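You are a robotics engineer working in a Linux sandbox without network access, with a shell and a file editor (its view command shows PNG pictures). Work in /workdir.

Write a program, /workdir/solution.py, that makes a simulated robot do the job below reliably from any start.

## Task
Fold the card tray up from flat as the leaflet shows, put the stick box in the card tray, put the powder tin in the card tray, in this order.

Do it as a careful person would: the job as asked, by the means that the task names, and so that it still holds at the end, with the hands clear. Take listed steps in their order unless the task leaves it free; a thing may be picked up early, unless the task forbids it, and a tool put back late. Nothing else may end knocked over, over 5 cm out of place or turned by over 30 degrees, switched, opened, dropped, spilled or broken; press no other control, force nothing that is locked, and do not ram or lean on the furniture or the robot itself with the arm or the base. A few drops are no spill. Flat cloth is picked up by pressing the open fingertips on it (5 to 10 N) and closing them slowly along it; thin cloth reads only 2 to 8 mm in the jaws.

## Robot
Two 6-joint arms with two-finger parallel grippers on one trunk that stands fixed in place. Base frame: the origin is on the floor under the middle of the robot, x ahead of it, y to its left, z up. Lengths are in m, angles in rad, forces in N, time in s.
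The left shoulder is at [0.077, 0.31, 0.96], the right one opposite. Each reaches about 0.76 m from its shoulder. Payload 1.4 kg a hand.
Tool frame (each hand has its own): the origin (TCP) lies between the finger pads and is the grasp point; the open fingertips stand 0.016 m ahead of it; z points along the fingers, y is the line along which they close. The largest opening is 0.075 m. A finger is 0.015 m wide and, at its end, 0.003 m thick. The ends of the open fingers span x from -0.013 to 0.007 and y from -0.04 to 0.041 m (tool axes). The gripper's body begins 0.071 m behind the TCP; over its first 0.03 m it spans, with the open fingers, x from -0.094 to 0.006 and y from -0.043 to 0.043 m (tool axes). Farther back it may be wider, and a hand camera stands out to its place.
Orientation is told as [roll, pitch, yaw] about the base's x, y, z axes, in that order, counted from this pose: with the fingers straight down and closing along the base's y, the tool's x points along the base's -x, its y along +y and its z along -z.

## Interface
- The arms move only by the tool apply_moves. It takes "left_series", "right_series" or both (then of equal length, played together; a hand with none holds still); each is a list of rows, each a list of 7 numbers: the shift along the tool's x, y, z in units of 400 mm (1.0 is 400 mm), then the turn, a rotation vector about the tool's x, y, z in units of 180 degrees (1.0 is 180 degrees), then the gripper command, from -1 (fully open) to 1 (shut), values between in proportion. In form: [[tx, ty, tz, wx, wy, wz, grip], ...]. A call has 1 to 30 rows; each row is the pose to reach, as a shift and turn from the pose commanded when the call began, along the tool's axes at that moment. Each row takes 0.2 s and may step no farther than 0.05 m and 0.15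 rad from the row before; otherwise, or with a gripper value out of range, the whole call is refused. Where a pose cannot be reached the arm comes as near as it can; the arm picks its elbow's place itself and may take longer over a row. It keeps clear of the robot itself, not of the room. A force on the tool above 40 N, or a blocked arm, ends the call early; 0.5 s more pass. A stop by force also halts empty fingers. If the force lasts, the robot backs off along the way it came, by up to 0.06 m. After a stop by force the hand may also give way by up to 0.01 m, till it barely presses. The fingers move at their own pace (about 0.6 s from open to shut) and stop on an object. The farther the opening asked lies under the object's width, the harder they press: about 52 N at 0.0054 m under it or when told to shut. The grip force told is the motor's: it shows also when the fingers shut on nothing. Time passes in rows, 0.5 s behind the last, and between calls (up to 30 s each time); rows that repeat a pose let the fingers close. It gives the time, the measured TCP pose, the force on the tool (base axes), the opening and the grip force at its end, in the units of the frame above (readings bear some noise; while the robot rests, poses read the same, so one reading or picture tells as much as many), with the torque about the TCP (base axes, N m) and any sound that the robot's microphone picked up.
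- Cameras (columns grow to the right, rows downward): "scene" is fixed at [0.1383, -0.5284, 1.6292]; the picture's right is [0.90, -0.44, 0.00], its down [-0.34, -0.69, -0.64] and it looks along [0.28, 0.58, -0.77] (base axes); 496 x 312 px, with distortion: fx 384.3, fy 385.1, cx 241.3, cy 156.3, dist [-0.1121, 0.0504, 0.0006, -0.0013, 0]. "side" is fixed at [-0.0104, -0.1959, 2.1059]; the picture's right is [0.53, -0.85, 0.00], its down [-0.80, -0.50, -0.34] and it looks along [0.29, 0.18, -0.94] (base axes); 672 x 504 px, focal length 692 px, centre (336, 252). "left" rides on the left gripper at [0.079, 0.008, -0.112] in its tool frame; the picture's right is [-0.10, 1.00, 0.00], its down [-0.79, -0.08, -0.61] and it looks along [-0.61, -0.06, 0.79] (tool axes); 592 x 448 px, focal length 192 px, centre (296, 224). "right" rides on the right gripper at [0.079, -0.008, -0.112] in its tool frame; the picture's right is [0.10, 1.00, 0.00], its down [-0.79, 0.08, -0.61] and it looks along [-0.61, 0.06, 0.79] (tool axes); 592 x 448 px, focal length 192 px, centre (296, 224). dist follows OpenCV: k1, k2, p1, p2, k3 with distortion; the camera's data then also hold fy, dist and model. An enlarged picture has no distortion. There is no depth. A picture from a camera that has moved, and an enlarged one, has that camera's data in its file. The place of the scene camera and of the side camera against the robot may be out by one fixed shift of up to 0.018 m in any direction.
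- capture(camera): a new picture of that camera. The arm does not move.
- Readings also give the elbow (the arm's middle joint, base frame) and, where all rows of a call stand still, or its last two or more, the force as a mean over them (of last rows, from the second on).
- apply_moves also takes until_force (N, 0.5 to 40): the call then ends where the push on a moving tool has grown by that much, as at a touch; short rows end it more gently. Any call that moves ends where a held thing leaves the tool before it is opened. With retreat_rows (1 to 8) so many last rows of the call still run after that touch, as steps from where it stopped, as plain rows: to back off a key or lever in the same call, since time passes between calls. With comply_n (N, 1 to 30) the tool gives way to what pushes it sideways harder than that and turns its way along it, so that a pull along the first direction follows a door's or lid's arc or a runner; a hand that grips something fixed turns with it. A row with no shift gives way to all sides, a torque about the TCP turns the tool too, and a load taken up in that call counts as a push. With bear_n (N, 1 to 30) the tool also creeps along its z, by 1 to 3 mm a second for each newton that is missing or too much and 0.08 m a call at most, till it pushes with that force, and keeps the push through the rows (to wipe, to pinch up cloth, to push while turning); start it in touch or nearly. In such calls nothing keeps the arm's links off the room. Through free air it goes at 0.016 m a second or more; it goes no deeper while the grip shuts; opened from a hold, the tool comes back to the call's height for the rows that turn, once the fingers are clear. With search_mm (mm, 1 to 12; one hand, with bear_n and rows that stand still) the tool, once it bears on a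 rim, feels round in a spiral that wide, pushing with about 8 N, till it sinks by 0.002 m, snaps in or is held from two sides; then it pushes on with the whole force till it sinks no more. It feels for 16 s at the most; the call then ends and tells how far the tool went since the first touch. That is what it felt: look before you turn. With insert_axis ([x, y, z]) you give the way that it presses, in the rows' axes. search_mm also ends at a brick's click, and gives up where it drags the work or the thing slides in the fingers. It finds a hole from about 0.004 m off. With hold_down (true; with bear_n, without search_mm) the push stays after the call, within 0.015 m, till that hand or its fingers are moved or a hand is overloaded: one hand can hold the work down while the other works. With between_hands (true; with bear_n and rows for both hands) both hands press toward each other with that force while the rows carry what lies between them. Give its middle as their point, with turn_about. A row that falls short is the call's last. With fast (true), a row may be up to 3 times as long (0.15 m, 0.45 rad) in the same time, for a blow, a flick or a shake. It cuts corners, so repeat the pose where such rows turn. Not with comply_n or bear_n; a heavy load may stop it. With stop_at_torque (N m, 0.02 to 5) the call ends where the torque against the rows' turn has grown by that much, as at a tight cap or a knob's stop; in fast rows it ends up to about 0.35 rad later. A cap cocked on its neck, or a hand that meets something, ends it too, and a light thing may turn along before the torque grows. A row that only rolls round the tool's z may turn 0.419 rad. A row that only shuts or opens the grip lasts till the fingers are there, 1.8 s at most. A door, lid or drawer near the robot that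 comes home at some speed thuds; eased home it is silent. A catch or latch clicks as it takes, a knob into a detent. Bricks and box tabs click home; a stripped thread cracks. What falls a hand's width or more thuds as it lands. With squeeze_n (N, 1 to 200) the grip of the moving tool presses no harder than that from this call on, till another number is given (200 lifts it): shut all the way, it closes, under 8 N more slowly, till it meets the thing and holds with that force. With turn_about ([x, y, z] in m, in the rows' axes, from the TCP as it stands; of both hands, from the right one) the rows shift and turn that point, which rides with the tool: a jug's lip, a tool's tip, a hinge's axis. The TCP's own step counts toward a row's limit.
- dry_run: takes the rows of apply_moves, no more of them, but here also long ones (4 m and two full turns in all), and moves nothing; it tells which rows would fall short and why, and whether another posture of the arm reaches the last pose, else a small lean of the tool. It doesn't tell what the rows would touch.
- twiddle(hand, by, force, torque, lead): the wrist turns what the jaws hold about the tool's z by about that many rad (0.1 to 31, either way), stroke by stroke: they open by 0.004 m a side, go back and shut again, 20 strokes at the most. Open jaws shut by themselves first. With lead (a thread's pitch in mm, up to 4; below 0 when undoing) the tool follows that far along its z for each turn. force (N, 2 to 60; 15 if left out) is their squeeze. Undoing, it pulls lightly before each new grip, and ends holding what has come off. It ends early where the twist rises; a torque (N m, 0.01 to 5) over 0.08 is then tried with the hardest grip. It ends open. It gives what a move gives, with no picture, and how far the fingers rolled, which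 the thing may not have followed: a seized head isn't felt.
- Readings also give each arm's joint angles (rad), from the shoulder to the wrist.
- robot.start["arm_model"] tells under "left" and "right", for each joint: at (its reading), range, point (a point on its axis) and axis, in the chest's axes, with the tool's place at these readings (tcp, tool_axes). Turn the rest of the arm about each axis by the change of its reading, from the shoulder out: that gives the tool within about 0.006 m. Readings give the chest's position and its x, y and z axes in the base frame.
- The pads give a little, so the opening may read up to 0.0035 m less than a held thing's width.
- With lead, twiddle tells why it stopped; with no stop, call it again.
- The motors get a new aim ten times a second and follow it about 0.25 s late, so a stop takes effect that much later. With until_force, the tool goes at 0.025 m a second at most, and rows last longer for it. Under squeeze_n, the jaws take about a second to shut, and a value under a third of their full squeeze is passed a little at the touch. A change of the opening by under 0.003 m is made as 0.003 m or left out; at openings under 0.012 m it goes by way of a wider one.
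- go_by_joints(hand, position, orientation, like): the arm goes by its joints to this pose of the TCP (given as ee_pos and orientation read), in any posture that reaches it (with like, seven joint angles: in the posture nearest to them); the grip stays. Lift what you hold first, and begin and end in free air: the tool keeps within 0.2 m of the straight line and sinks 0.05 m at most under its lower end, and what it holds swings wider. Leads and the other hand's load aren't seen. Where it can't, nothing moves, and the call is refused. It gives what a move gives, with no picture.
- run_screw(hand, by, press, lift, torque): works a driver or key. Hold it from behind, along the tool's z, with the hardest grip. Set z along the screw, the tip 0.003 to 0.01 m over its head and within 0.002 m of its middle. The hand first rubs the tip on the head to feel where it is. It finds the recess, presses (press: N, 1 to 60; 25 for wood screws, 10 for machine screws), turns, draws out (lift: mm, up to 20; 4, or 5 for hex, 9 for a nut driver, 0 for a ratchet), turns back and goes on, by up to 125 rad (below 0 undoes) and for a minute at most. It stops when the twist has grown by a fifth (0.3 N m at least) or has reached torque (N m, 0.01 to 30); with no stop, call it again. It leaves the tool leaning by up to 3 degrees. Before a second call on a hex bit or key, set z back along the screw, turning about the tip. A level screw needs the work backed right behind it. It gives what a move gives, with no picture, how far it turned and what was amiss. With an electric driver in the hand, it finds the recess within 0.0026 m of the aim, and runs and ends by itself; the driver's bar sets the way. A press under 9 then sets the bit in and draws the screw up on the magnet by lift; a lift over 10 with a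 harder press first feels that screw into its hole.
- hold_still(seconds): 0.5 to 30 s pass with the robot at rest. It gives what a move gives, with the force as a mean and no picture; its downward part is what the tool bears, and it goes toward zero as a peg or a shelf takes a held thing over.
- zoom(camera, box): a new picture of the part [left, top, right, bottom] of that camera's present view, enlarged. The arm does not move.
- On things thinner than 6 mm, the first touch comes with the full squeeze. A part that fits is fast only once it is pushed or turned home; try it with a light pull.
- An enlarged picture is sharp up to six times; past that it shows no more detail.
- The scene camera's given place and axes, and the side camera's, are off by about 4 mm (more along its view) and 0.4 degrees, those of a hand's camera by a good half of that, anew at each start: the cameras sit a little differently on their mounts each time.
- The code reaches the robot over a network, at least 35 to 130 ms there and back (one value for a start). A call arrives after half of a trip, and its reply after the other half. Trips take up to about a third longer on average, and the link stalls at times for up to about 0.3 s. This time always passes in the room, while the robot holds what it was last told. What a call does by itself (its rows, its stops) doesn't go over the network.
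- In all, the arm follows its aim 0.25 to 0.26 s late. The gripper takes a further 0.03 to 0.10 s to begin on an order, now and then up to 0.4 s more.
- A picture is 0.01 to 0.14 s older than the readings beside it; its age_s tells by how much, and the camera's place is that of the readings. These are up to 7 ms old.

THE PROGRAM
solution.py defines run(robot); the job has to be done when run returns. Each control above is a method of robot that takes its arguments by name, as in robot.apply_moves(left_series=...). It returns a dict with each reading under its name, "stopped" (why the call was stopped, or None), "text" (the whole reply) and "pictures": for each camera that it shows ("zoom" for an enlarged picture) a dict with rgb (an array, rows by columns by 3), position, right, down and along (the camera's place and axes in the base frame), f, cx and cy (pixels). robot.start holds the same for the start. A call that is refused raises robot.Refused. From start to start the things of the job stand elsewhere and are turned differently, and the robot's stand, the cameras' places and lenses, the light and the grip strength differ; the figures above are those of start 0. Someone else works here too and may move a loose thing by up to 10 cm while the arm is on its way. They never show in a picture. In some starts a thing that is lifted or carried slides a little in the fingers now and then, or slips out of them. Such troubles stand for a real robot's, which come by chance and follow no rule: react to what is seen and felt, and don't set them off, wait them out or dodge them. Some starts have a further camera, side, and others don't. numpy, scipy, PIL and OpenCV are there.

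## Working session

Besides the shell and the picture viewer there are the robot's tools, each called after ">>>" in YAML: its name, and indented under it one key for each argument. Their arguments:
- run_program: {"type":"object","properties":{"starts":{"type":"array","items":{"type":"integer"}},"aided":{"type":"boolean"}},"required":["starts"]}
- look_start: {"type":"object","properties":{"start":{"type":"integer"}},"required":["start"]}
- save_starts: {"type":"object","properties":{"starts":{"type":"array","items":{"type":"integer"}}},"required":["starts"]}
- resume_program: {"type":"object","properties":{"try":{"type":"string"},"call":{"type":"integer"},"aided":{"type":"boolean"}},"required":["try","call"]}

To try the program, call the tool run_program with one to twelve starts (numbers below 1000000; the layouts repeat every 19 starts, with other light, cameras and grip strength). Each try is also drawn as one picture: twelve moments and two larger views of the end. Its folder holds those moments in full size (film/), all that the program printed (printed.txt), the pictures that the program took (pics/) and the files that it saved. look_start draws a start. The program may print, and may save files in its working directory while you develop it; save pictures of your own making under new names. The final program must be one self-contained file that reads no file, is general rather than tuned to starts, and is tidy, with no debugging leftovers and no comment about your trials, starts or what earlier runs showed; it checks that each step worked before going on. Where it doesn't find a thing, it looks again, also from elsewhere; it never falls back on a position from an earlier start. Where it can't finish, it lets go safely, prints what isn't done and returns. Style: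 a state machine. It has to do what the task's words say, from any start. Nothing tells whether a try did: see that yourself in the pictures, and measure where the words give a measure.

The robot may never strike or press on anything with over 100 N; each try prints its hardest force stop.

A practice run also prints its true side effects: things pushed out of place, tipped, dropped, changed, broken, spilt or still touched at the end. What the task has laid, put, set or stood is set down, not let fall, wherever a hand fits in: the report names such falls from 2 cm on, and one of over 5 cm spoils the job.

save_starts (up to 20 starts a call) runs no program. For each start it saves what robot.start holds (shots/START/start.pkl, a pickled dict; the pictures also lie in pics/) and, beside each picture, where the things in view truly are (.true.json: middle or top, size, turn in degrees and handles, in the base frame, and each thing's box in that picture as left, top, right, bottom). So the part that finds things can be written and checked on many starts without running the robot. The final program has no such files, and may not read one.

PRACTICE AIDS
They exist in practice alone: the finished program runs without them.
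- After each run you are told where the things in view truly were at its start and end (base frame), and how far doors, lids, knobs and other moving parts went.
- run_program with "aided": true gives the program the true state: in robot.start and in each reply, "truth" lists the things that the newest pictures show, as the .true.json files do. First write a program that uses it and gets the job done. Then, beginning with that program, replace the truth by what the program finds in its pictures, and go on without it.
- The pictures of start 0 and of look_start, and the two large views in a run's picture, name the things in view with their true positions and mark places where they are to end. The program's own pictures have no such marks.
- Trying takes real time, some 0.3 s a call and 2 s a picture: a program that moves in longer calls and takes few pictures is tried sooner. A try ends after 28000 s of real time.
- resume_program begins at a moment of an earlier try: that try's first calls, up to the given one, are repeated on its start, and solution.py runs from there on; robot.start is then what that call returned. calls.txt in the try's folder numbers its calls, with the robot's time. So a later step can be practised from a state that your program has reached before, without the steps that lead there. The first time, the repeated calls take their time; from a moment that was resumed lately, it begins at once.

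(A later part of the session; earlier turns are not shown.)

```bash
cd /workdir && cp dev/src_084/c_plan.py src/ && diff -r src dev/src_084; ls src; wc -l src/*
```

```text
a_geom.py
c_plan.py
d_sight.py
e_job.py
y_truth.py
  352 src/a_geom.py
  491 src/c_plan.py
  469 src/d_sight.py
  472 src/e_job.py
  109 src/y_truth.py
 1893 total
```

```bash
cd /workdir && cat src/[a-e]_*.py > solution.py && python -m pyflakes solution.py; python -c "import ast;ast.parse(open('solution.py').read())"; grep -n "open(\|load\|pickle\|truth" solution.py | head; wc solution.py; cat src/e_job.py
```

```text
 1784 11813 92640 solution.py
# ---------------------------------------------------------------------------------- the hands

CRAMPED = -12


class Hands:
    """Carries out plans: one hand pins or holds the tray while the other makes a stroke."""

    def __init__(self, arms, world, eyes):
        self.arms, self.world, self.eyes = arms, world, eyes
        self.holder = self.hold = None
        self.begun = []

    def goal(self, hand, way):
        return goal_of(self.world.tray, way, self.eyes.error(hand, goal_of(self.world.tray, way)))

    def move(self, hand, ways):
        arms, rows = self.arms, []
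        for number, way in enumerate(ways, 1):
            rows += arms.line(rows[-1] if rows else arms.goal[hand], self.goal(hand, way), way.pace)
            if way.wait or number == len(ways):
                arms.play(hand, rows)
                rows = []
            if way.wait:
                arms.call('hold_still', seconds=way.wait)

    @staticmethod
    def parking(hand):
        return Goal(vec(0.28, -0.34 * END[hand], 0.94), stance(-30 * END[hand]), 0)

    def lookouts(self, hand):
        """Poses from which the hand's camera overlooks the table; the last one lies beside the tray."""
        side = vec(1, -END[hand], 1)
        yield Goal(side * (0.27, 0.17, 1.0), DOWN, OPEN)
        yield Goal(side * (0.35, 0.2, 1.0), stance(0, -12 * U), 0)
        yield Goal(side * (0.37, 0.36, 1.0), stance(0, -12 * U), 0)
        yield Goal(self.world.tray.pos * (0.7, 1, 1) + side * (0.12, 0.28, 0.21), stance(0, -20 * U), 0)

    def room(self, hand, q, opening):
        """How freely, in mm, an arm would stand at these joint angles, with the other one where it is."""
        other, balls = self.arms.goal[OTHER[hand]], arm_balls(hand, q, opening)
        standing = arm_balls(OTHER[hand], joints(OTHER[hand], other.pos, other.rot), other.opening)
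        return np.min([self.world.clearance(balls, self.world.obstacles()), own_room(q, balls), 1000 * arm_gap(balls, standing)], 0)

    def travel(self, hand, goal):
        """Through free air, by the joints: straight there if that is clear, else by a detour up or to its side.

        The fingers keep their opening as long as a wall could be between them.
        """
        start, park, routes = self.arms.goal[hand], self.parking(hand), []
        detours = [[g._replace(pos=g.pos + (0, -END[hand] * aside, up)) for g in (start, goal)] for aside, up in ((0, 0.04), (0.16, 0.04))]
        for via in [[], detours[0], [park]] + [[first, park, last] for (first, _), (_, last) in itertools.product(detours, detours)]:
            knots = [within_range(joints(hand, g.pos, g.rot)) for g in (start, *via, goal)]
            q = np.vstack([np.linspace(a, b, math.ceil(np.linalg.norm(b - a) / 0.07) + 2)[1:]
                           for a, b in zip(knots, knots[1:])])
            room = self.room(hand, q, goal.opening)
            routes.append((room.min(), q))
            if room.min() >= min(room[0], room[-1], ROOMY) - 2:
                break
        q = max(routes, key=lambda route: route[0])[1]
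        among_walls = min(self.world.tray.pos[2] + 0.085, goal.pos[2] - 0.005)
        self.arms.play(hand, [Goal(pos, rot, (start if pos[2] < among_walls else goal).opening) for pos, rot in zip(*limbs(hand, q)[2:])])
        self.arms.anchor(hand)

    def park(self, hand):
        self.arms.squeeze[hand] = FIRM
        if math.dist(self.arms.goal[hand].pos, self.parking(hand).pos) > 0.001:
            self.travel(hand, self.parking(hand))

    def height(self, hand):
        return 1000 * (self.arms.goal[hand].pos - self.world.tray.pos)[2] + self.eyes.error(hand)[2]

    def let_go(self, hand, aside=0 * Z):
        """Eases off, sets down and releases what it holds, rises clear of the walls and parks."""
        arms = self.arms
        if hand == self.holder:
            self.holder = self.hold = None
        arms.nudge(hand)
        if arms.holds(hand) and arms.opening(hand) > 18:
            with contextlib.suppress(Trouble):
                arms.nudge(hand, Z * min(0, 20 - self.height(hand)), pace=4)
        if arms.holds(hand):
            arms.nudge(hand, aside, min(OPEN, arms.opening(hand) + 48 + 2 * np.linalg.norm(aside)), 4)
            arms.call('hold_still', seconds=0.5)
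        with contextlib.suppress(Trouble):
            arms.nudge(hand, Z * max(0, 105 - self.height(hand)))
        self.park(hand)

    def free(self):
        """Lets go with both hands: with the holding one last, unless it bars the other's way."""
        first, last = sorted(HANDS, key=lambda hand: (hand == self.holder, self.arms.holds(hand)))
        try:
            self.let_go(first)
        except Trouble:
            self.let_go(last)
            last = first
        self.let_go(last)

    def unpin(self):
        if self.holder:
            self.let_go(self.holder)
            self.eyes.expect()

    def pin(self, hand, way):
        if hand != self.holder or not same_hold(way, self.hold):
            self.unpin()
            self.park(OTHER[hand])
            gripping = way.at[2] > 20
            light = way._replace(force=0 * Z, opening=50 if gripping else way.opening, pace=12)
            self.hover(hand, light._replace(at=way.at * vec(1, 1, 0) + 85 * Z))
            if gripping:
                self.move(hand, [light, light._replace(opening=0, wait=0.5)])
                if not self.arms.holds(hand):
                    raise Trouble('the fingers missed the wall')
            else:
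                self.move(hand, [light._replace(at=way.at + 12 * Z), light._replace(pace=2)])
                way = way._replace(at=way.at + self.arms.held_up(hand))
            self.eyes.expect()
        self.holder, self.hold = hand, way
        self.move(hand, [way])

    def hover(self, hand, way):
        """Goes to a way in free air, and follows the tray till it is seen to lie as thought."""
        tray = self.world.tray
        for _ in range(4):
            goal = self.goal(hand, way)
            self.travel(hand, goal)
            self.eyes.look(hand)
            if math.dist(tray.pos, self.world.tray.pos) > 0.03:
                break
            if math.dist(self.goal(hand, way).pos, goal.pos) < 0.008:
                return
        raise Trouble('the tray is not where it was')

    def begin(self, plan):
        """Pins the tray and brings the working hand to its stroke's second way. Gives that hand."""
        self.begun = [way for way in (plan.ways[0], plan.pin) if way]
        if plan.room < CRAMPED:
            raise Trouble('there is no room for the hands')
        if plan.pin:
            self.pin(OTHER[plan.hand], plan.pin)
        else:
            self.unpin()
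            self.park(OTHER[plan.hand])
        self.hover(plan.hand, plan.ways[0])
        self.move(plan.hand, plan.ways[:2])
        self.eyes.look(plan.hand)
        return plan.hand

    def work(self, plan):
        self.move(self.begin(plan), plan.ways[2:])

    def grip(self, hand, ways):
        """Follows ways that shut on a wall. When it turns in the jaws, the robot may stop as if it were lost."""
        shut = [way.opening for way in ways].index(0)
        for first in (0, shut, shut):
            with contextlib.suppress(Slipped):
                if first and self.holder:
                    self.move(self.holder, [self.hold])
                self.move(hand, ways[first:shut + 1])
                break
        if not self.arms.holds(hand):
            raise Trouble('the fingers missed the wall')
        depth = self.arms.held_up(hand)
        self.move(hand, [way._replace(at=way.at + depth * (way.opening == 0)) for way in ways[shut + 1:]])

    def inspect(self, hand):
        """Takes a thorough look at the tray from before its end, as near the middle as the other arm allows."""
        def merit(way):
            room = self.room(hand, joints(hand, *self.goal(hand, way)[:2]), 0)
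            return min(room, ROOMY) - (abs(way.at[0]) + way.at[1] + way.at[2]) / 20

        ways = [Way(vec(END[hand] * u, v, z), stance(90, -lean * V), 0) for u in (60, 90, 120, 150, 190, 230)
                for v, lean in ((-55, 18), (0, 12), (50, 4)) for z in (145, 200)]
        self.travel(hand, self.goal(hand, max(ways, key=merit)))
        try:
            self.eyes.look(hand, thoroughly=True)
        finally:
            self.park(hand)

    def look_round(self):
        """Takes the hands from lookout to lookout. Gives the sights so far wherever the tray is seen."""
        sights = []
        for lookouts in zip(*map(self.lookouts, HANDS)):
            for hand, lookout in zip(HANDS, lookouts):
                self.travel(hand, lookout._replace(opening=0))
            for hand in HANDS:
                with contextlib.suppress(Lost):
                    sights.append(self.eyes.look(hand))
            if sights:
                yield sights

    def check(self, hand, folds):
        """Sees whether a stroke has left these folds."""
        self.eyes.expect(folds)
        self.inspect(hand)


# ---------------------------------------------------------------------------------- the job

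class Job:
    """A state machine: each state is a method, and what is seen after it decides on the next."""

    TRIES = 6

    def __init__(self, robot):
        self.arms, self.world = Arms(robot), World()
        self.eyes = Eyes(self.arms, self.world)
        self.hands = Hands(self.arms, self.world, self.eyes)
        self.cleared, self.seated, self.set_down, self.attempt = set(), set(), set(), 0

    def run(self):
        state, visits = self.next_state(), Counter()
        while state and visits[state] < self.TRIES * (4 if state == (self.recover,) else 1):
            self.attempt = visits[state]
            visits[state] += 1
            self.hands.begun = []
            try:
                state[0](*state[1:])
                before, state = state, self.next_state()
                self.world.failed += self.hands.begun[:1] * (state == before and self.attempt > 0)
            except Trouble as trouble:
                print(f'{state[0].__name__}: {trouble}')
                self.world.failed += self.hands.begun * isinstance(trouble, Blocked)
                state = (self.recover,)
        self.finish()

    def varied(self, *values):
        """A step that has to be done again is done a little differently."""
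        return values[self.attempt % len(values)]

    def next_state(self):
        world, folds = self.world, self.world.folds
        for hand in HANDS:
            if hand not in self.eyes.mount:
                return self.calibrate, hand
        if world.bench is None:
            return self.survey,
        if not world.folded():
            for name in world.in_the_way(world.bench):
                if name not in self.cleared:
                    return self.clear_away, name
            if min(folds['wall', -1], folds['wall', 1]) < CREASED:
                return self.crease_walls,
            if apart(world.tray, world.bench) > 40:
                return self.move_tray,
        for sv in (-1, 1):
            if folds['wall', sv] < 74:
                return self.fold_wall, sv
        for su in (1, -1):
            if not world.latched(su):
                for sv in (-1, 1):
                    if folds['ear', su, sv] < (74 if folds['outer', su] < 30 else 60):
                        return self.fold_ear, su, sv
                return (self.raise_end if folds['outer', su] < 30 else self.roll_end), su
            if su not in self.seated:
                return self.seat_end, su
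        if not self.packed(BOX) or not self.packed(TIN) and world.packing_place(TIN).pos[0] > 66:
            return self.pack, BOX
        return None if self.packed(TIN) else (self.pack, TIN)

    def packed(self, name):
        return name in self.set_down and self.world.inside(name)

    def calibrate(self, hand):
        """Finds how the camera sits on this hand, from the open fingers against several backgrounds."""
        sights = [self.eyes.own_fingers(hand)]
        for lookout in list(itertools.islice(self.hands.lookouts(hand), 3))[::-1]:
            self.arms.go(hand, lookout._replace(opening=OPEN))
            sights.append(self.eyes.own_fingers(hand))
        self.eyes.mount[hand] = find_mount(sights)

    def survey(self):
        """Finds the blank, the leaflet, the table's edges and the two things, and chooses where to fold."""
        arms, world, eyes = self.arms, self.world, self.eyes
        sights = []
        for lookouts in zip(*map(self.hands.lookouts, HANDS)):
            for hand, lookout in zip(HANDS, lookouts):
                arms.go(hand, lookout)
            sights += [eyes.look(hand) for hand in HANDS]
            if len(sights) > 2:
                world.things[LEAFLET], world.rims = find_leaflet(sights, world.tray)[1], find_rims(sights, world.tray)
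                if all(eyes.locate(name, sights, 0.6) for name in SIZES):
                    return world.choose_bench()
        raise Trouble('the box or the tin is not to be seen')

    def clear_away(self, name):
        self.carry(name, packing=False)
        self.cleared.add(name)

    def crease_walls(self):
        """Lifts the blank against one pinned wall and lays it down by the other, which creases both."""
        world, hands = self.world, self.hands
        plans = {sv: world.plan(lift_strokes(sv, world.folds, self.varied(6, 4, 8)), WALL_PINS[-sv], [lifted_floor(world.tray, sv)])
                 for sv in (1, -1) if lift_gap(world.tray, sv) > 0.005 - 0.003 * self.attempt}
        sv = max(plans, key=lambda side: plans[side].score, default=None)
        if sv is None or plans[sv].room < 8 - 3 * self.attempt and apart(world.tray, world.lifting_place()) > 15:
            return self.slide_blank()
        hand, ways = plans[sv].hand, plans[sv].ways
        hands.move(hands.begin(plans[sv]), ways[2:4])
        table = self.arms.held_up(hand)
        self.eyes.expect({('wall', -sv): 0})
        hands.grip(hand, [way._replace(at=way.at + table) for way in ways[4:]])
        hands.unpin()
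        grip = ways[-1]._replace(force=0 * Z, wait=0)
        hinge = vec(grip.at[0], -sv * FLOOR_V, 30)
        hands.move(hand, [grip._replace(at=hinge + 2 * FLOOR_V * swung(sv * V, Z, angle)) for angle in (35, 20, 0)])
        self.eyes.expect({('wall', sv): 90, ('wall', -sv): 28}, 15)
        self.drag(hand, sv, 50)

    def slide_blank(self):
        world, place = self.world, self.world.lifting_place()
        plan = world.plan(slide_strokes(world.in_tray(place).pos))
        self.hands.work(plan)
        world.tray = between(world.tray, place, 0.8)
        self.eyes.expect(slide=30)
        self.hands.check(plan.hand, {})

    def move_tray(self):
        plan = self.world.plan(drag_strokes(self.world.folds))
        sv = int(np.sign(plan.ways[-1].at[1]))
        rest = self.world.folds['wall', sv]
        self.hands.grip(self.hands.begin(plan), plan.ways[2:])
        self.eyes.expect({('wall', sv): 90}, 15)
        self.drag(plan.hand, sv, rest)

    def drag(self, hand, sv, rest):
        """Slides the tray to the bench by the wall in this hand, which recoils as it springs back to `rest`."""
        arms, world, eyes = self.arms, self.world, self.eyes
        recoil = (90 - rest) / 2.2 * sv * world.bench.rot[:, 1]
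        for _ in range(4):
            with contextlib.suppress(Lost):
                self.hands.inspect(OTHER[hand])
            start, held, rows = world.tray, arms.goal[hand], []
            bench = world.bench._replace(pos=world.bench.pos * (1, 1, 0) + start.pos * Z + recoil / 1000)
            for share in np.linspace(0, 1, math.ceil(apart(start, bench) / 8) + 1):
                place = between(start, bench, share)
                spin = place.rot @ start.rot.T
                goal = Goal(place.pos + spin @ (held.pos - start.pos), spin @ held.rot, 0)
                q = joints(hand, goal.pos, goal.rot)
                room = own_room(q, arm_balls(hand, q, 0))
                if rows and room < min(rows[0][2] - 1, 12):
                    break
                rows.append((goal, place, room))
            if len(rows) < 4:
                break
            world.tray = rows[-1][1]
            eyes.expect(slide=20)
            arms.play(hand, [goal for goal, _, _ in rows])
        self.hands.let_go(hand, recoil)
        self.hands.check(hand, {('wall', sv): rest})

    def fold_wall(self, sv):
        """The first look is along the wall: from before the tray, a high back wall and a low one look alike."""
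        world = self.world
        swept = [block for angle in (90, 115, 145) for block in panel_blocks(world.tray, world.folds | {('wall', sv): angle}).values()]
        plan = world.plan(wall_strokes(sv, world.folds), FLOOR_PINS, swept)
        self.hands.grip(self.hands.begin(plan), plan.ways[2:])
        self.eyes.expect({('wall', sv): 85, ('ear', -1, sv): -10, ('ear', 1, sv): -10})
        self.eyes.look(plan.hand, thoroughly=True)
        self.hands.inspect(plan.hand)

    def fold_ear(self, su, sv):
        angle = self.world.wall_angle()
        strokes = ear_strokes(su, sv, self.world.folds | {('wall', sv): angle}, 148)
        plan = self.world.plan(strokes, wall_grips([sv], angle), held=self.hands.hold)
        self.hands.work(plan)
        self.hands.check(plan.hand, {('ear', su, sv): 86})

    def raise_end(self, su):
        """The holding hand tips the tray a little, so that a finger gets under the flat end flap."""
        hands = self.hands
        plan = self.world.plan(raise_strokes(su), wall_grips((-1, 1), self.world.wall_angle()), held=hands.hold)
        hand = hands.begin(plan)
        level, tip, pivot = plan.pin._replace(force=0 * Z, pace=6), turn(-su * V * math.radians(4)), -su * FLOOR_U * U
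        hands.move(OTHER[hand], [level, level._replace(at=pivot + tip @ (level.at - pivot) + 12 * Z, stance=tip @ level.stance)])
        hands.move(hand, plan.ways[2:3])
        hands.move(OTHER[hand], [level, plan.pin])
        hands.move(hand, plan.ways[3:])
        hands.check(hand, dict(zip(FLAPS[su], (50, 17, 2))))

    def roll_end(self, su):
        """After the pinch, the fingers slide down the double wall in a light grip, which sinks the tabs."""
        hands = self.hands
        plan = self.world.plan(roll_strokes(su, self.world.folds), wall_grips((-1, 1), 90), held=hands.hold)
        hand, pinch, clicks = plan.hand, plan.ways[-1]._replace(wait=0.5), self.arms.clicks
        self.seated.discard(su)
        hands.work(plan)
        self.arms.squeeze[hand] = GENTLE
        hands.move(hand, [pinch, pinch._replace(force=-10 * Z), pinch._replace(force=-15 * Z)])
        hands.let_go(hand)
        hands.check(hand, dict(zip(FLAPS[su], (90, 82, 97) if self.arms.clicks > clicks else (52, 55, 60))))

    def seat_end(self, su):
        plan = self.world.plan(seat_strokes(su))
        self.hands.work(plan)
        self.hands.check(plan.hand, {})
        self.seated.add(su)

    def pack(self, name):
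        self.set_down.discard(name)
        self.carry(name, packing=True)
        self.set_down.add(name)

    def carry(self, name, packing):
        """Picks a thing up, sets it down and looks for it there. If it slips out, it is taken to lie under the hand."""
        arms, world, hands = self.arms, self.world, self.hands
        plan = self.approach(name, packing)
        hand, thing = plan.hand, world.things[name]
        arms.squeeze[hand] = GENTLE
        hands.move(hand, plan.ways[:3])
        if arms.opening(hand) < 15:
            raise Trouble(f'the fingers missed the {name}')
        try:
            hands.move(hand, plan.ways[3:4])
            hands.travel(hand, hands.goal(hand, plan.ways[4]))
            if world.folded():
                self.eyes.look(hand)
            hands.move(hand, plan.ways[4:])
        finally:
            world.things[name] = thing._replace(pos=arms.pose(hand)[0] * (1, 1, 0) + thing.pos * Z)
        self.seek(name, hand)
        hands.park(hand)

    def approach(self, name, packing):
        """Follows a thing till it is seen to lie under the open hand. Gives the plan for carrying it."""
        world, hands = self.world, self.hands
        hands.unpin()
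        for _ in range(5):
            plan, before = world.plan_carry(name, packing), world.in_tray(world.things[name])
            if plan.room < CRAMPED:
                raise Trouble(f'the {name} is out of reach')
            above = hands.goal(plan.hand, plan.ways[0])
            hands.park(OTHER[plan.hand])
            hands.travel(plan.hand, above)
            self.seek(name, plan.hand)
            now = world.in_tray(world.things[name])
            shift, stayed = now.pos - before.pos, math.dist(self.arms.goal[plan.hand].pos, above.pos) < 0.02
            if stayed and np.linalg.norm(shift) < 15 and abs(now.rot[:, 0] @ before.rot[:, 1]) < 0.1:
                return plan._replace(ways=[way._replace(at=way.at + shift) for way in plan.ways[:4]] + plan.ways[4:])
        raise Trouble(f'the {name} does not stay in one place')

    def seek(self, name, hand):
        """Looks for a thing from where this hand is, then with both hands from the lookouts."""
        view = self.eyes.view(hand)
        if not (self.eyes.locate(name, [(view, view.camera(self.eyes.error(hand)))], 0.13)
                or any(self.eyes.locate(name, sights, 0.5) for sights in self.hands.look_round())):
            raise Trouble(f'the {name} is not to be seen')

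    def recover(self):
        """Frees both hands and looks at the tray afresh; from afar if it was lost."""
        if self.world.bench is not None:
            self.hands.free()
            fast = self.world.fast_folds()
            self.eyes.expect({hinge: angle for hinge, angle in self.world.folds.items() if not fast.get(hinge)}, 15)
            if self.eyes.lost:
                next(self.hands.look_round(), None)
            for hand in self.varied(HANDS, HANDS[::-1]):
                self.hands.park(OTHER[hand])
                self.hands.inspect(hand)

    def finish(self):
        if self.world.bench is not None:
            with contextlib.suppress(Trouble):
                self.hands.free()
        undone = [f'the {name} is not in the tray' for name in SIZES if not self.packed(name)]
        undone = ['the tray is not folded'] * (not self.world.folded()) + undone
        print('Not done: ' + '; '.join(undone) if undone else 'Done.')


def run(robot):
    Job(robot).run()
python3.13: No module named pyflakes
```

>>> run_program:
  starts: [113,114,115,116,117,118,119,120,121,122,123,124]
  aided: false

```text
start 113: the program ran to its end; ended at 994 s after 407 calls; force stops 0; side effects: none; picture: runs/086_start113/film.png
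truly, at the start (base frame, m): card tray middle [0.442, -0.017, 0.739], turned -120.0 degrees; stick box middle [0.511, 0.29, 0.748], turned 17.0 degrees; card tray inside top [0.445, -0.019, 0.74], turned -120.0 degrees; powder tin middle [0.518, -0.286, 0.759], turned 52.0 degrees; card tray right inner wall middle [0.341, -0.192, 0.739], turned to 0.0 degrees (shut 90.0, open 0.0); card tray right wall top middle [0.357, -0.164, 0.739], turned to 0.0 degrees (shut 90.0, open 0.0); card tray right back ear middle [0.456, -0.181, 0.739], turned to 0.0 degrees (shut 90.0, open 0.0); card tray left front ear middle [0.428, 0.147, 0.739], turned to 0.0 degrees (shut 90.0, open 0.0)
truly, at the end (base frame, m): card tray middle [0.371, -0.007, 0.739], turned -91.0 degrees; stick box middle [0.368, 0.02, 0.751], turned -91.0 degrees; card tray inside top [0.375, -0.007, 0.74], turned -91.0 degrees; powder tin middle [0.365, -0.072, 0.762], turned 81.0 degrees; card tray right wall top middle [0.37, -0.112, 0.797], turned to 87.5 degrees (shut 90.0, open 0.0); card tray left wall top middle [0.373, 0.098, 0.797], turned to 88.3 degrees (shut 90.0, open 0.0); card tray right outer wall middle [0.37, -0.116, 0.768], turned to 89.5 degrees (shut 90.0, open 0.0); card tray left front ear middle [0.336, 0.098, 0.767], turned to 89.6 degrees (shut 90.0, open 0.0); card tray right inner wall middle [0.37, -0.108, 0.768], turned to 91.8 degrees (shut 90.0, open 0.0); card tray left outer wall middle [0.373, 0.101, 0.768], turned to 89.5 degrees (shut 90.0, open 0.0); card tray left inner wall middle [0.372, 0.094, 0.768], turned to 91.0 degrees (shut 90.0, open 0.0); card tray right back ear middle [0.407, -0.113, 0.767], turned to 89.6 degrees (shut 90.0, open 0.0); card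 tray left back ear middle [0.409, 0.098, 0.767], turned to 89.6 degrees (shut 90.0, open 0.0); card tray front wall middle [0.305, -0.006, 0.768], turned to 89.4 degrees (shut 90.0, open 0.0); card tray back wall middle [0.438, -0.008, 0.768], turned to 89.5 degrees (shut 90.0, open 0.0)
truly, parts that move: card tray right inner wall turns from 90 (shut) to 0 (open) degrees: 0 at the start, 0 to 106.3 on the way, 91.8 at the end; card tray right wall top turns from 90 (shut) to 0 (open) degrees: 0 at the start, 0 to 99.4 on the way, 87.5 at the end; card tray right back ear turns from 90 (shut) to 0 (open) degrees: 0 at the start, -68.9 to 146.6 on the way, 89.6 at the end; card tray left front ear turns from 90 (shut) to 0 (open) degrees: 0 at the start, -13.1 to 151.2 on the way, 89.6 at the end; card tray left inner wall turns from 90 (shut) to 0 (open) degrees: 0 at the start, 0 to 105.3 on the way, 91 at the end; card tray left wall top turns from 90 (shut) to 0 (open) degrees: 0 at the start, 0 to 99.6 on the way, 88.3 at the end; card tray left outer wall turns from 90 (shut) to 0 (open) degrees: 0 at the start, 0 to 90.5 on the way, 89.5 at the end; card tray front wall turns from 90 (shut) to 0 (open) degrees: 0 at the start, 0 to 141 on the way, 89.4 at the end
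Done.

start 114: the program ran to its end; ended at 1045 s after 420 calls; force stops 0; side effects: none; picture: runs/086_start114/film.png
truly, at the start (base frame, m): card tray middle [0.354, -0.007, 0.741], turned -119.0 degrees; stick box middle [0.44, 0.239, 0.751], turned -17.0 degrees; card tray inside top [0.358, -0.009, 0.743], turned -119.0 degrees; powder tin middle [0.508, -0.298, 0.762], turned -16.0 degrees; card tray right inner wall middle [0.257, -0.184, 0.741], turned to 0.0 degrees (shut 90.0, open 0.0); card tray right wall top middle [0.273, -0.156, 0.741], turned to 0.0 degrees (shut 90.0, open 0.0); card tray right back ear middle [0.372, -0.17, 0.741], turned to 0.0 degrees (shut 90.0, open 0.0); card tray right outer wall middle [0.288, -0.128, 0.741], turned to 0.0 degrees (shut 90.0, open 0.0); card tray left front ear middle [0.336, 0.156, 0.741], turned to 0.0 degrees (shut 90.0, open 0.0); card tray left inner wall middle [0.451, 0.17, 0.741], turned to 0.0 degrees (shut 90.0, open 0.0); card tray left wall top middle [0.436, 0.142, 0.741], turned to 0.0 degrees (shut 90.0, open 0.0); card tray right front ear middle [0.207, -0.08, 0.741], turned to 0.0 degrees (shut 90.0, open 0.0)
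truly, at the end (base frame, m): card tray middle [0.376, -0.056, 0.741], turned -84.0 degrees; stick box middle [0.369, -0.028, 0.754], turned -84.0 degrees; card tray inside top [0.38, -0.056, 0.743], turned -84.0 degrees; powder tin middle [0.379, -0.12, 0.765], turned 80.0 degrees; card tray right wall top middle [0.387, -0.161, 0.8], turned to 87.2 degrees (shut 90.0, open 0.0); card tray right front ear middle [0.351, -0.165, 0.769], turned to 89.6 degrees (shut 90.0, open 0.0); card tray right outer wall middle [0.387, -0.164, 0.771], turned to 89.5 degrees (shut 90.0, open 0.0); card tray right inner wall middle [0.386, -0.157, 0.771], turned to 92.1 degrees (shut 90.0, open 0.0); card tray right back ear middle [0.424, -0.157, 0.769], turned to 89.6 degrees (shut 90.0, open 0.0); card tray front wall middle [0.31, -0.063, 0.77], turned to 90.6 degrees (shut 90.0, open 0.0); card tray left wall top middle [0.364, 0.048, 0.799], turned to 87.6 degrees (shut 90.0, open 0.0); card tray left outer wall middle [0.364, 0.052, 0.771], turned to 89.5 degrees (shut 90.0, open 0.0); card tray left front ear middle [0.328, 0.044, 0.769], turned to 89.6 degrees (shut 90.0, open 0.0); card tray left inner wall middle [0.365, 0.044, 0.771], turned to 91.7 degrees (shut 90.0, open 0.0); card tray left back ear middle [0.401, 0.052, 0.769], turned to 89.6 degrees (shut 90.0, open 0.0); card tray back wall middle [0.442, -0.049, 0.77], turned to 89.4 degrees (shut 90.0, open 0.0)
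truly, parts that move: card tray right inner wall turns from 90 (shut) to 0 (open) degrees: 0 at the start, 0 to 111.4 on the way, 92.1 at the end; card tray right wall top turns from 90 (shut) to 0 (open) degrees: 0 at the start, 0 to 99.4 on the way, 87.2 at the end; card tray right back ear turns from 90 (shut) to 0 (open) degrees: 0 at the start, -27.9 to 151.6 on the way, 89.6 at the end; card tray right outer wall turns from 90 (shut) to 0 (open) degrees: 0 at the start, 0 to 90.9 on the way, 89.5 at the end; card tray left front ear turns from 90 (shut) to 0 (open) degrees: 0 at the start, -14 to 153.2 on the way, 89.6 at the end; card tray left inner wall turns from 90 (shut) to 0 (open) degrees: 0 at the start, 0 to 111.6 on the way, 91.7 at the end; card tray left wall top turns from 90 (shut) to 0 (open) degrees: 0 at the start, 0 to 99.5 on the way, 87.6 at the end; card tray right front ear turns from 90 (shut) to 0 (open) degrees: 0 at the start, -14 to 154.7 on the way, 89.6 at the end
Done.

start 115: the program ran to its end; ended at 1162 s after 464 calls; force stops 0; side effects: none; picture: runs/086_start115/film.png
truly, at the start (base frame, m): card tray middle [0.328, 0.004, 0.734], turned -53.0 degrees; stick box middle [0.454, 0.35, 0.744], turned -176.0 degrees; card tray inside top [0.331, 0.007, 0.736], turned -53.0 degrees; powder tin middle [0.493, -0.265, 0.755], turned -172.0 degrees; card tray left back ear middle [0.323, 0.169, 0.734], turned to 0.0 degrees (shut 90.0, open 0.0); card tray left outer wall middle [0.246, 0.115, 0.734], turned to 0.0 degrees (shut 90.0, open 0.0); card tray right front ear middle [0.332, -0.16, 0.734], turned to 0.0 degrees (shut 90.0, open 0.0); card tray front wall middle [0.251, -0.053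, 0.734], turned to 0.0 degrees (shut 90.0, open 0.0); card tray left wall top middle [0.227, 0.141, 0.734], turned to 0.0 degrees (shut 90.0, open 0.0); card tray right outer wall middle [0.41, -0.106, 0.734], turned to 0.0 degrees (shut 90.0, open 0.0); card tray left inner wall middle [0.208, 0.166, 0.734], turned to 0.0 degrees (shut 90.0, open 0.0); card tray back wall middle [0.405, 0.061, 0.734], turned to 0.0 degrees (shut 90.0, open 0.0); card tray right wall top middle [0.429, -0.132, 0.734], turned to 0.0 degrees (shut 90.0, open 0.0); card tray left front ear middle [0.172, 0.056, 0.734], turned to 0.0 degrees (shut 90.0, open 0.0); card tray right inner wall middle [0.448, -0.158, 0.734], turned to 0.0 degrees (shut 90.0, open 0.0); card tray right back ear middle [0.484, -0.048, 0.734], turned to 0.0 degrees (shut 90.0, open 0.0)
truly, at the end (base frame, m): card tray middle [0.352, 0.001, 0.734], turned -91.0 degrees; stick box middle [0.348, 0.028, 0.747], turned 89.0 degrees; card tray inside top [0.356, 0.001, 0.736], turned -91.0 degrees; powder tin middle [0.346, -0.069, 0.758], turned -82.0 degrees; card tray right wall top middle [0.351, -0.104, 0.792], turned to 88.3 degrees (shut 90.0, open 0.0); card tray left wall top middle [0.353, 0.106, 0.792], turned to 87.7 degrees (shut 90.0, open 0.0); card tray left front ear middle [0.316, 0.107, 0.762], turned to 89.6 degrees (shut 90.0, open 0.0); card tray right front ear middle [0.314, -0.103, 0.762], turned to 89.6 degrees (shut 90.0, open 0.0); card tray right outer wall middle [0.351, -0.107, 0.764], turned to 89.5 degrees (shut 90.0, open 0.0); card tray left outer wall middle [0.353, 0.11, 0.764], turned to 89.5 degrees (shut 90.0, open 0.0); card tray right inner wall middle [0.351, -0.1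, 0.764], turned to 91.0 degrees (shut 90.0, open 0.0); card tray left inner wall middle [0.353, 0.103, 0.764], turned to 91.6 degrees (shut 90.0, open 0.0); card tray right back ear middle [0.388, -0.104, 0.762], turned to 89.6 degrees (shut 90.0, open 0.0); card tray left back ear middle [0.39, 0.106, 0.762], turned to 89.6 degrees (shut 90.0, open 0.0); card tray front wall middle [0.285, 0.002, 0.763], turned to 90.0 degrees (shut 90.0, open 0.0); card tray back wall middle [0.419, 0.001, 0.763], turned to 89.4 degrees (shut 90.0, open 0.0)
truly, parts that move: card tray left back ear turns from 90 (shut) to 0 (open) degrees: 0 at the start, -24.9 to 151.2 on the way, 89.6 at the end; card tray left outer wall turns from 90 (shut) to 0 (open) degrees: 0 at the start, 0 to 90.5 on the way, 89.5 at the end; card tray right front ear turns from 90 (shut) to 0 (open) degrees: 0 at the start, -26.9 to 150.6 on the way, 89.6 at the end; card tray front wall turns from 90 (shut) to 0 (open) degrees: 0 at the start, 0 to 146 on the way, 90 at the end; card tray left wall top turns from 90 (shut) to 0 (open) degrees: 0 at the start, 0 to 99.5 on the way, 87.7 at the end; card tray right outer wall turns from 90 (shut) to 0 (open) degrees: 0 at the start, 0 to 90.6 on the way, 89.5 at the end; card tray left inner wall turns from 90 (shut) to 0 (open) degrees: 0 at the start, 0 to 108.7 on the way, 91.6 at the end; card tray back wall turns from 90 (shut) to 0 (open) degrees: 0 at the start, 0 to 145.2 on the way, 89.4 at the end
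Done.

start 116: the program ran to its end; ended at 1156 s after 455 calls; force stops 0; side effects: none; picture: runs/086_start116/film.png
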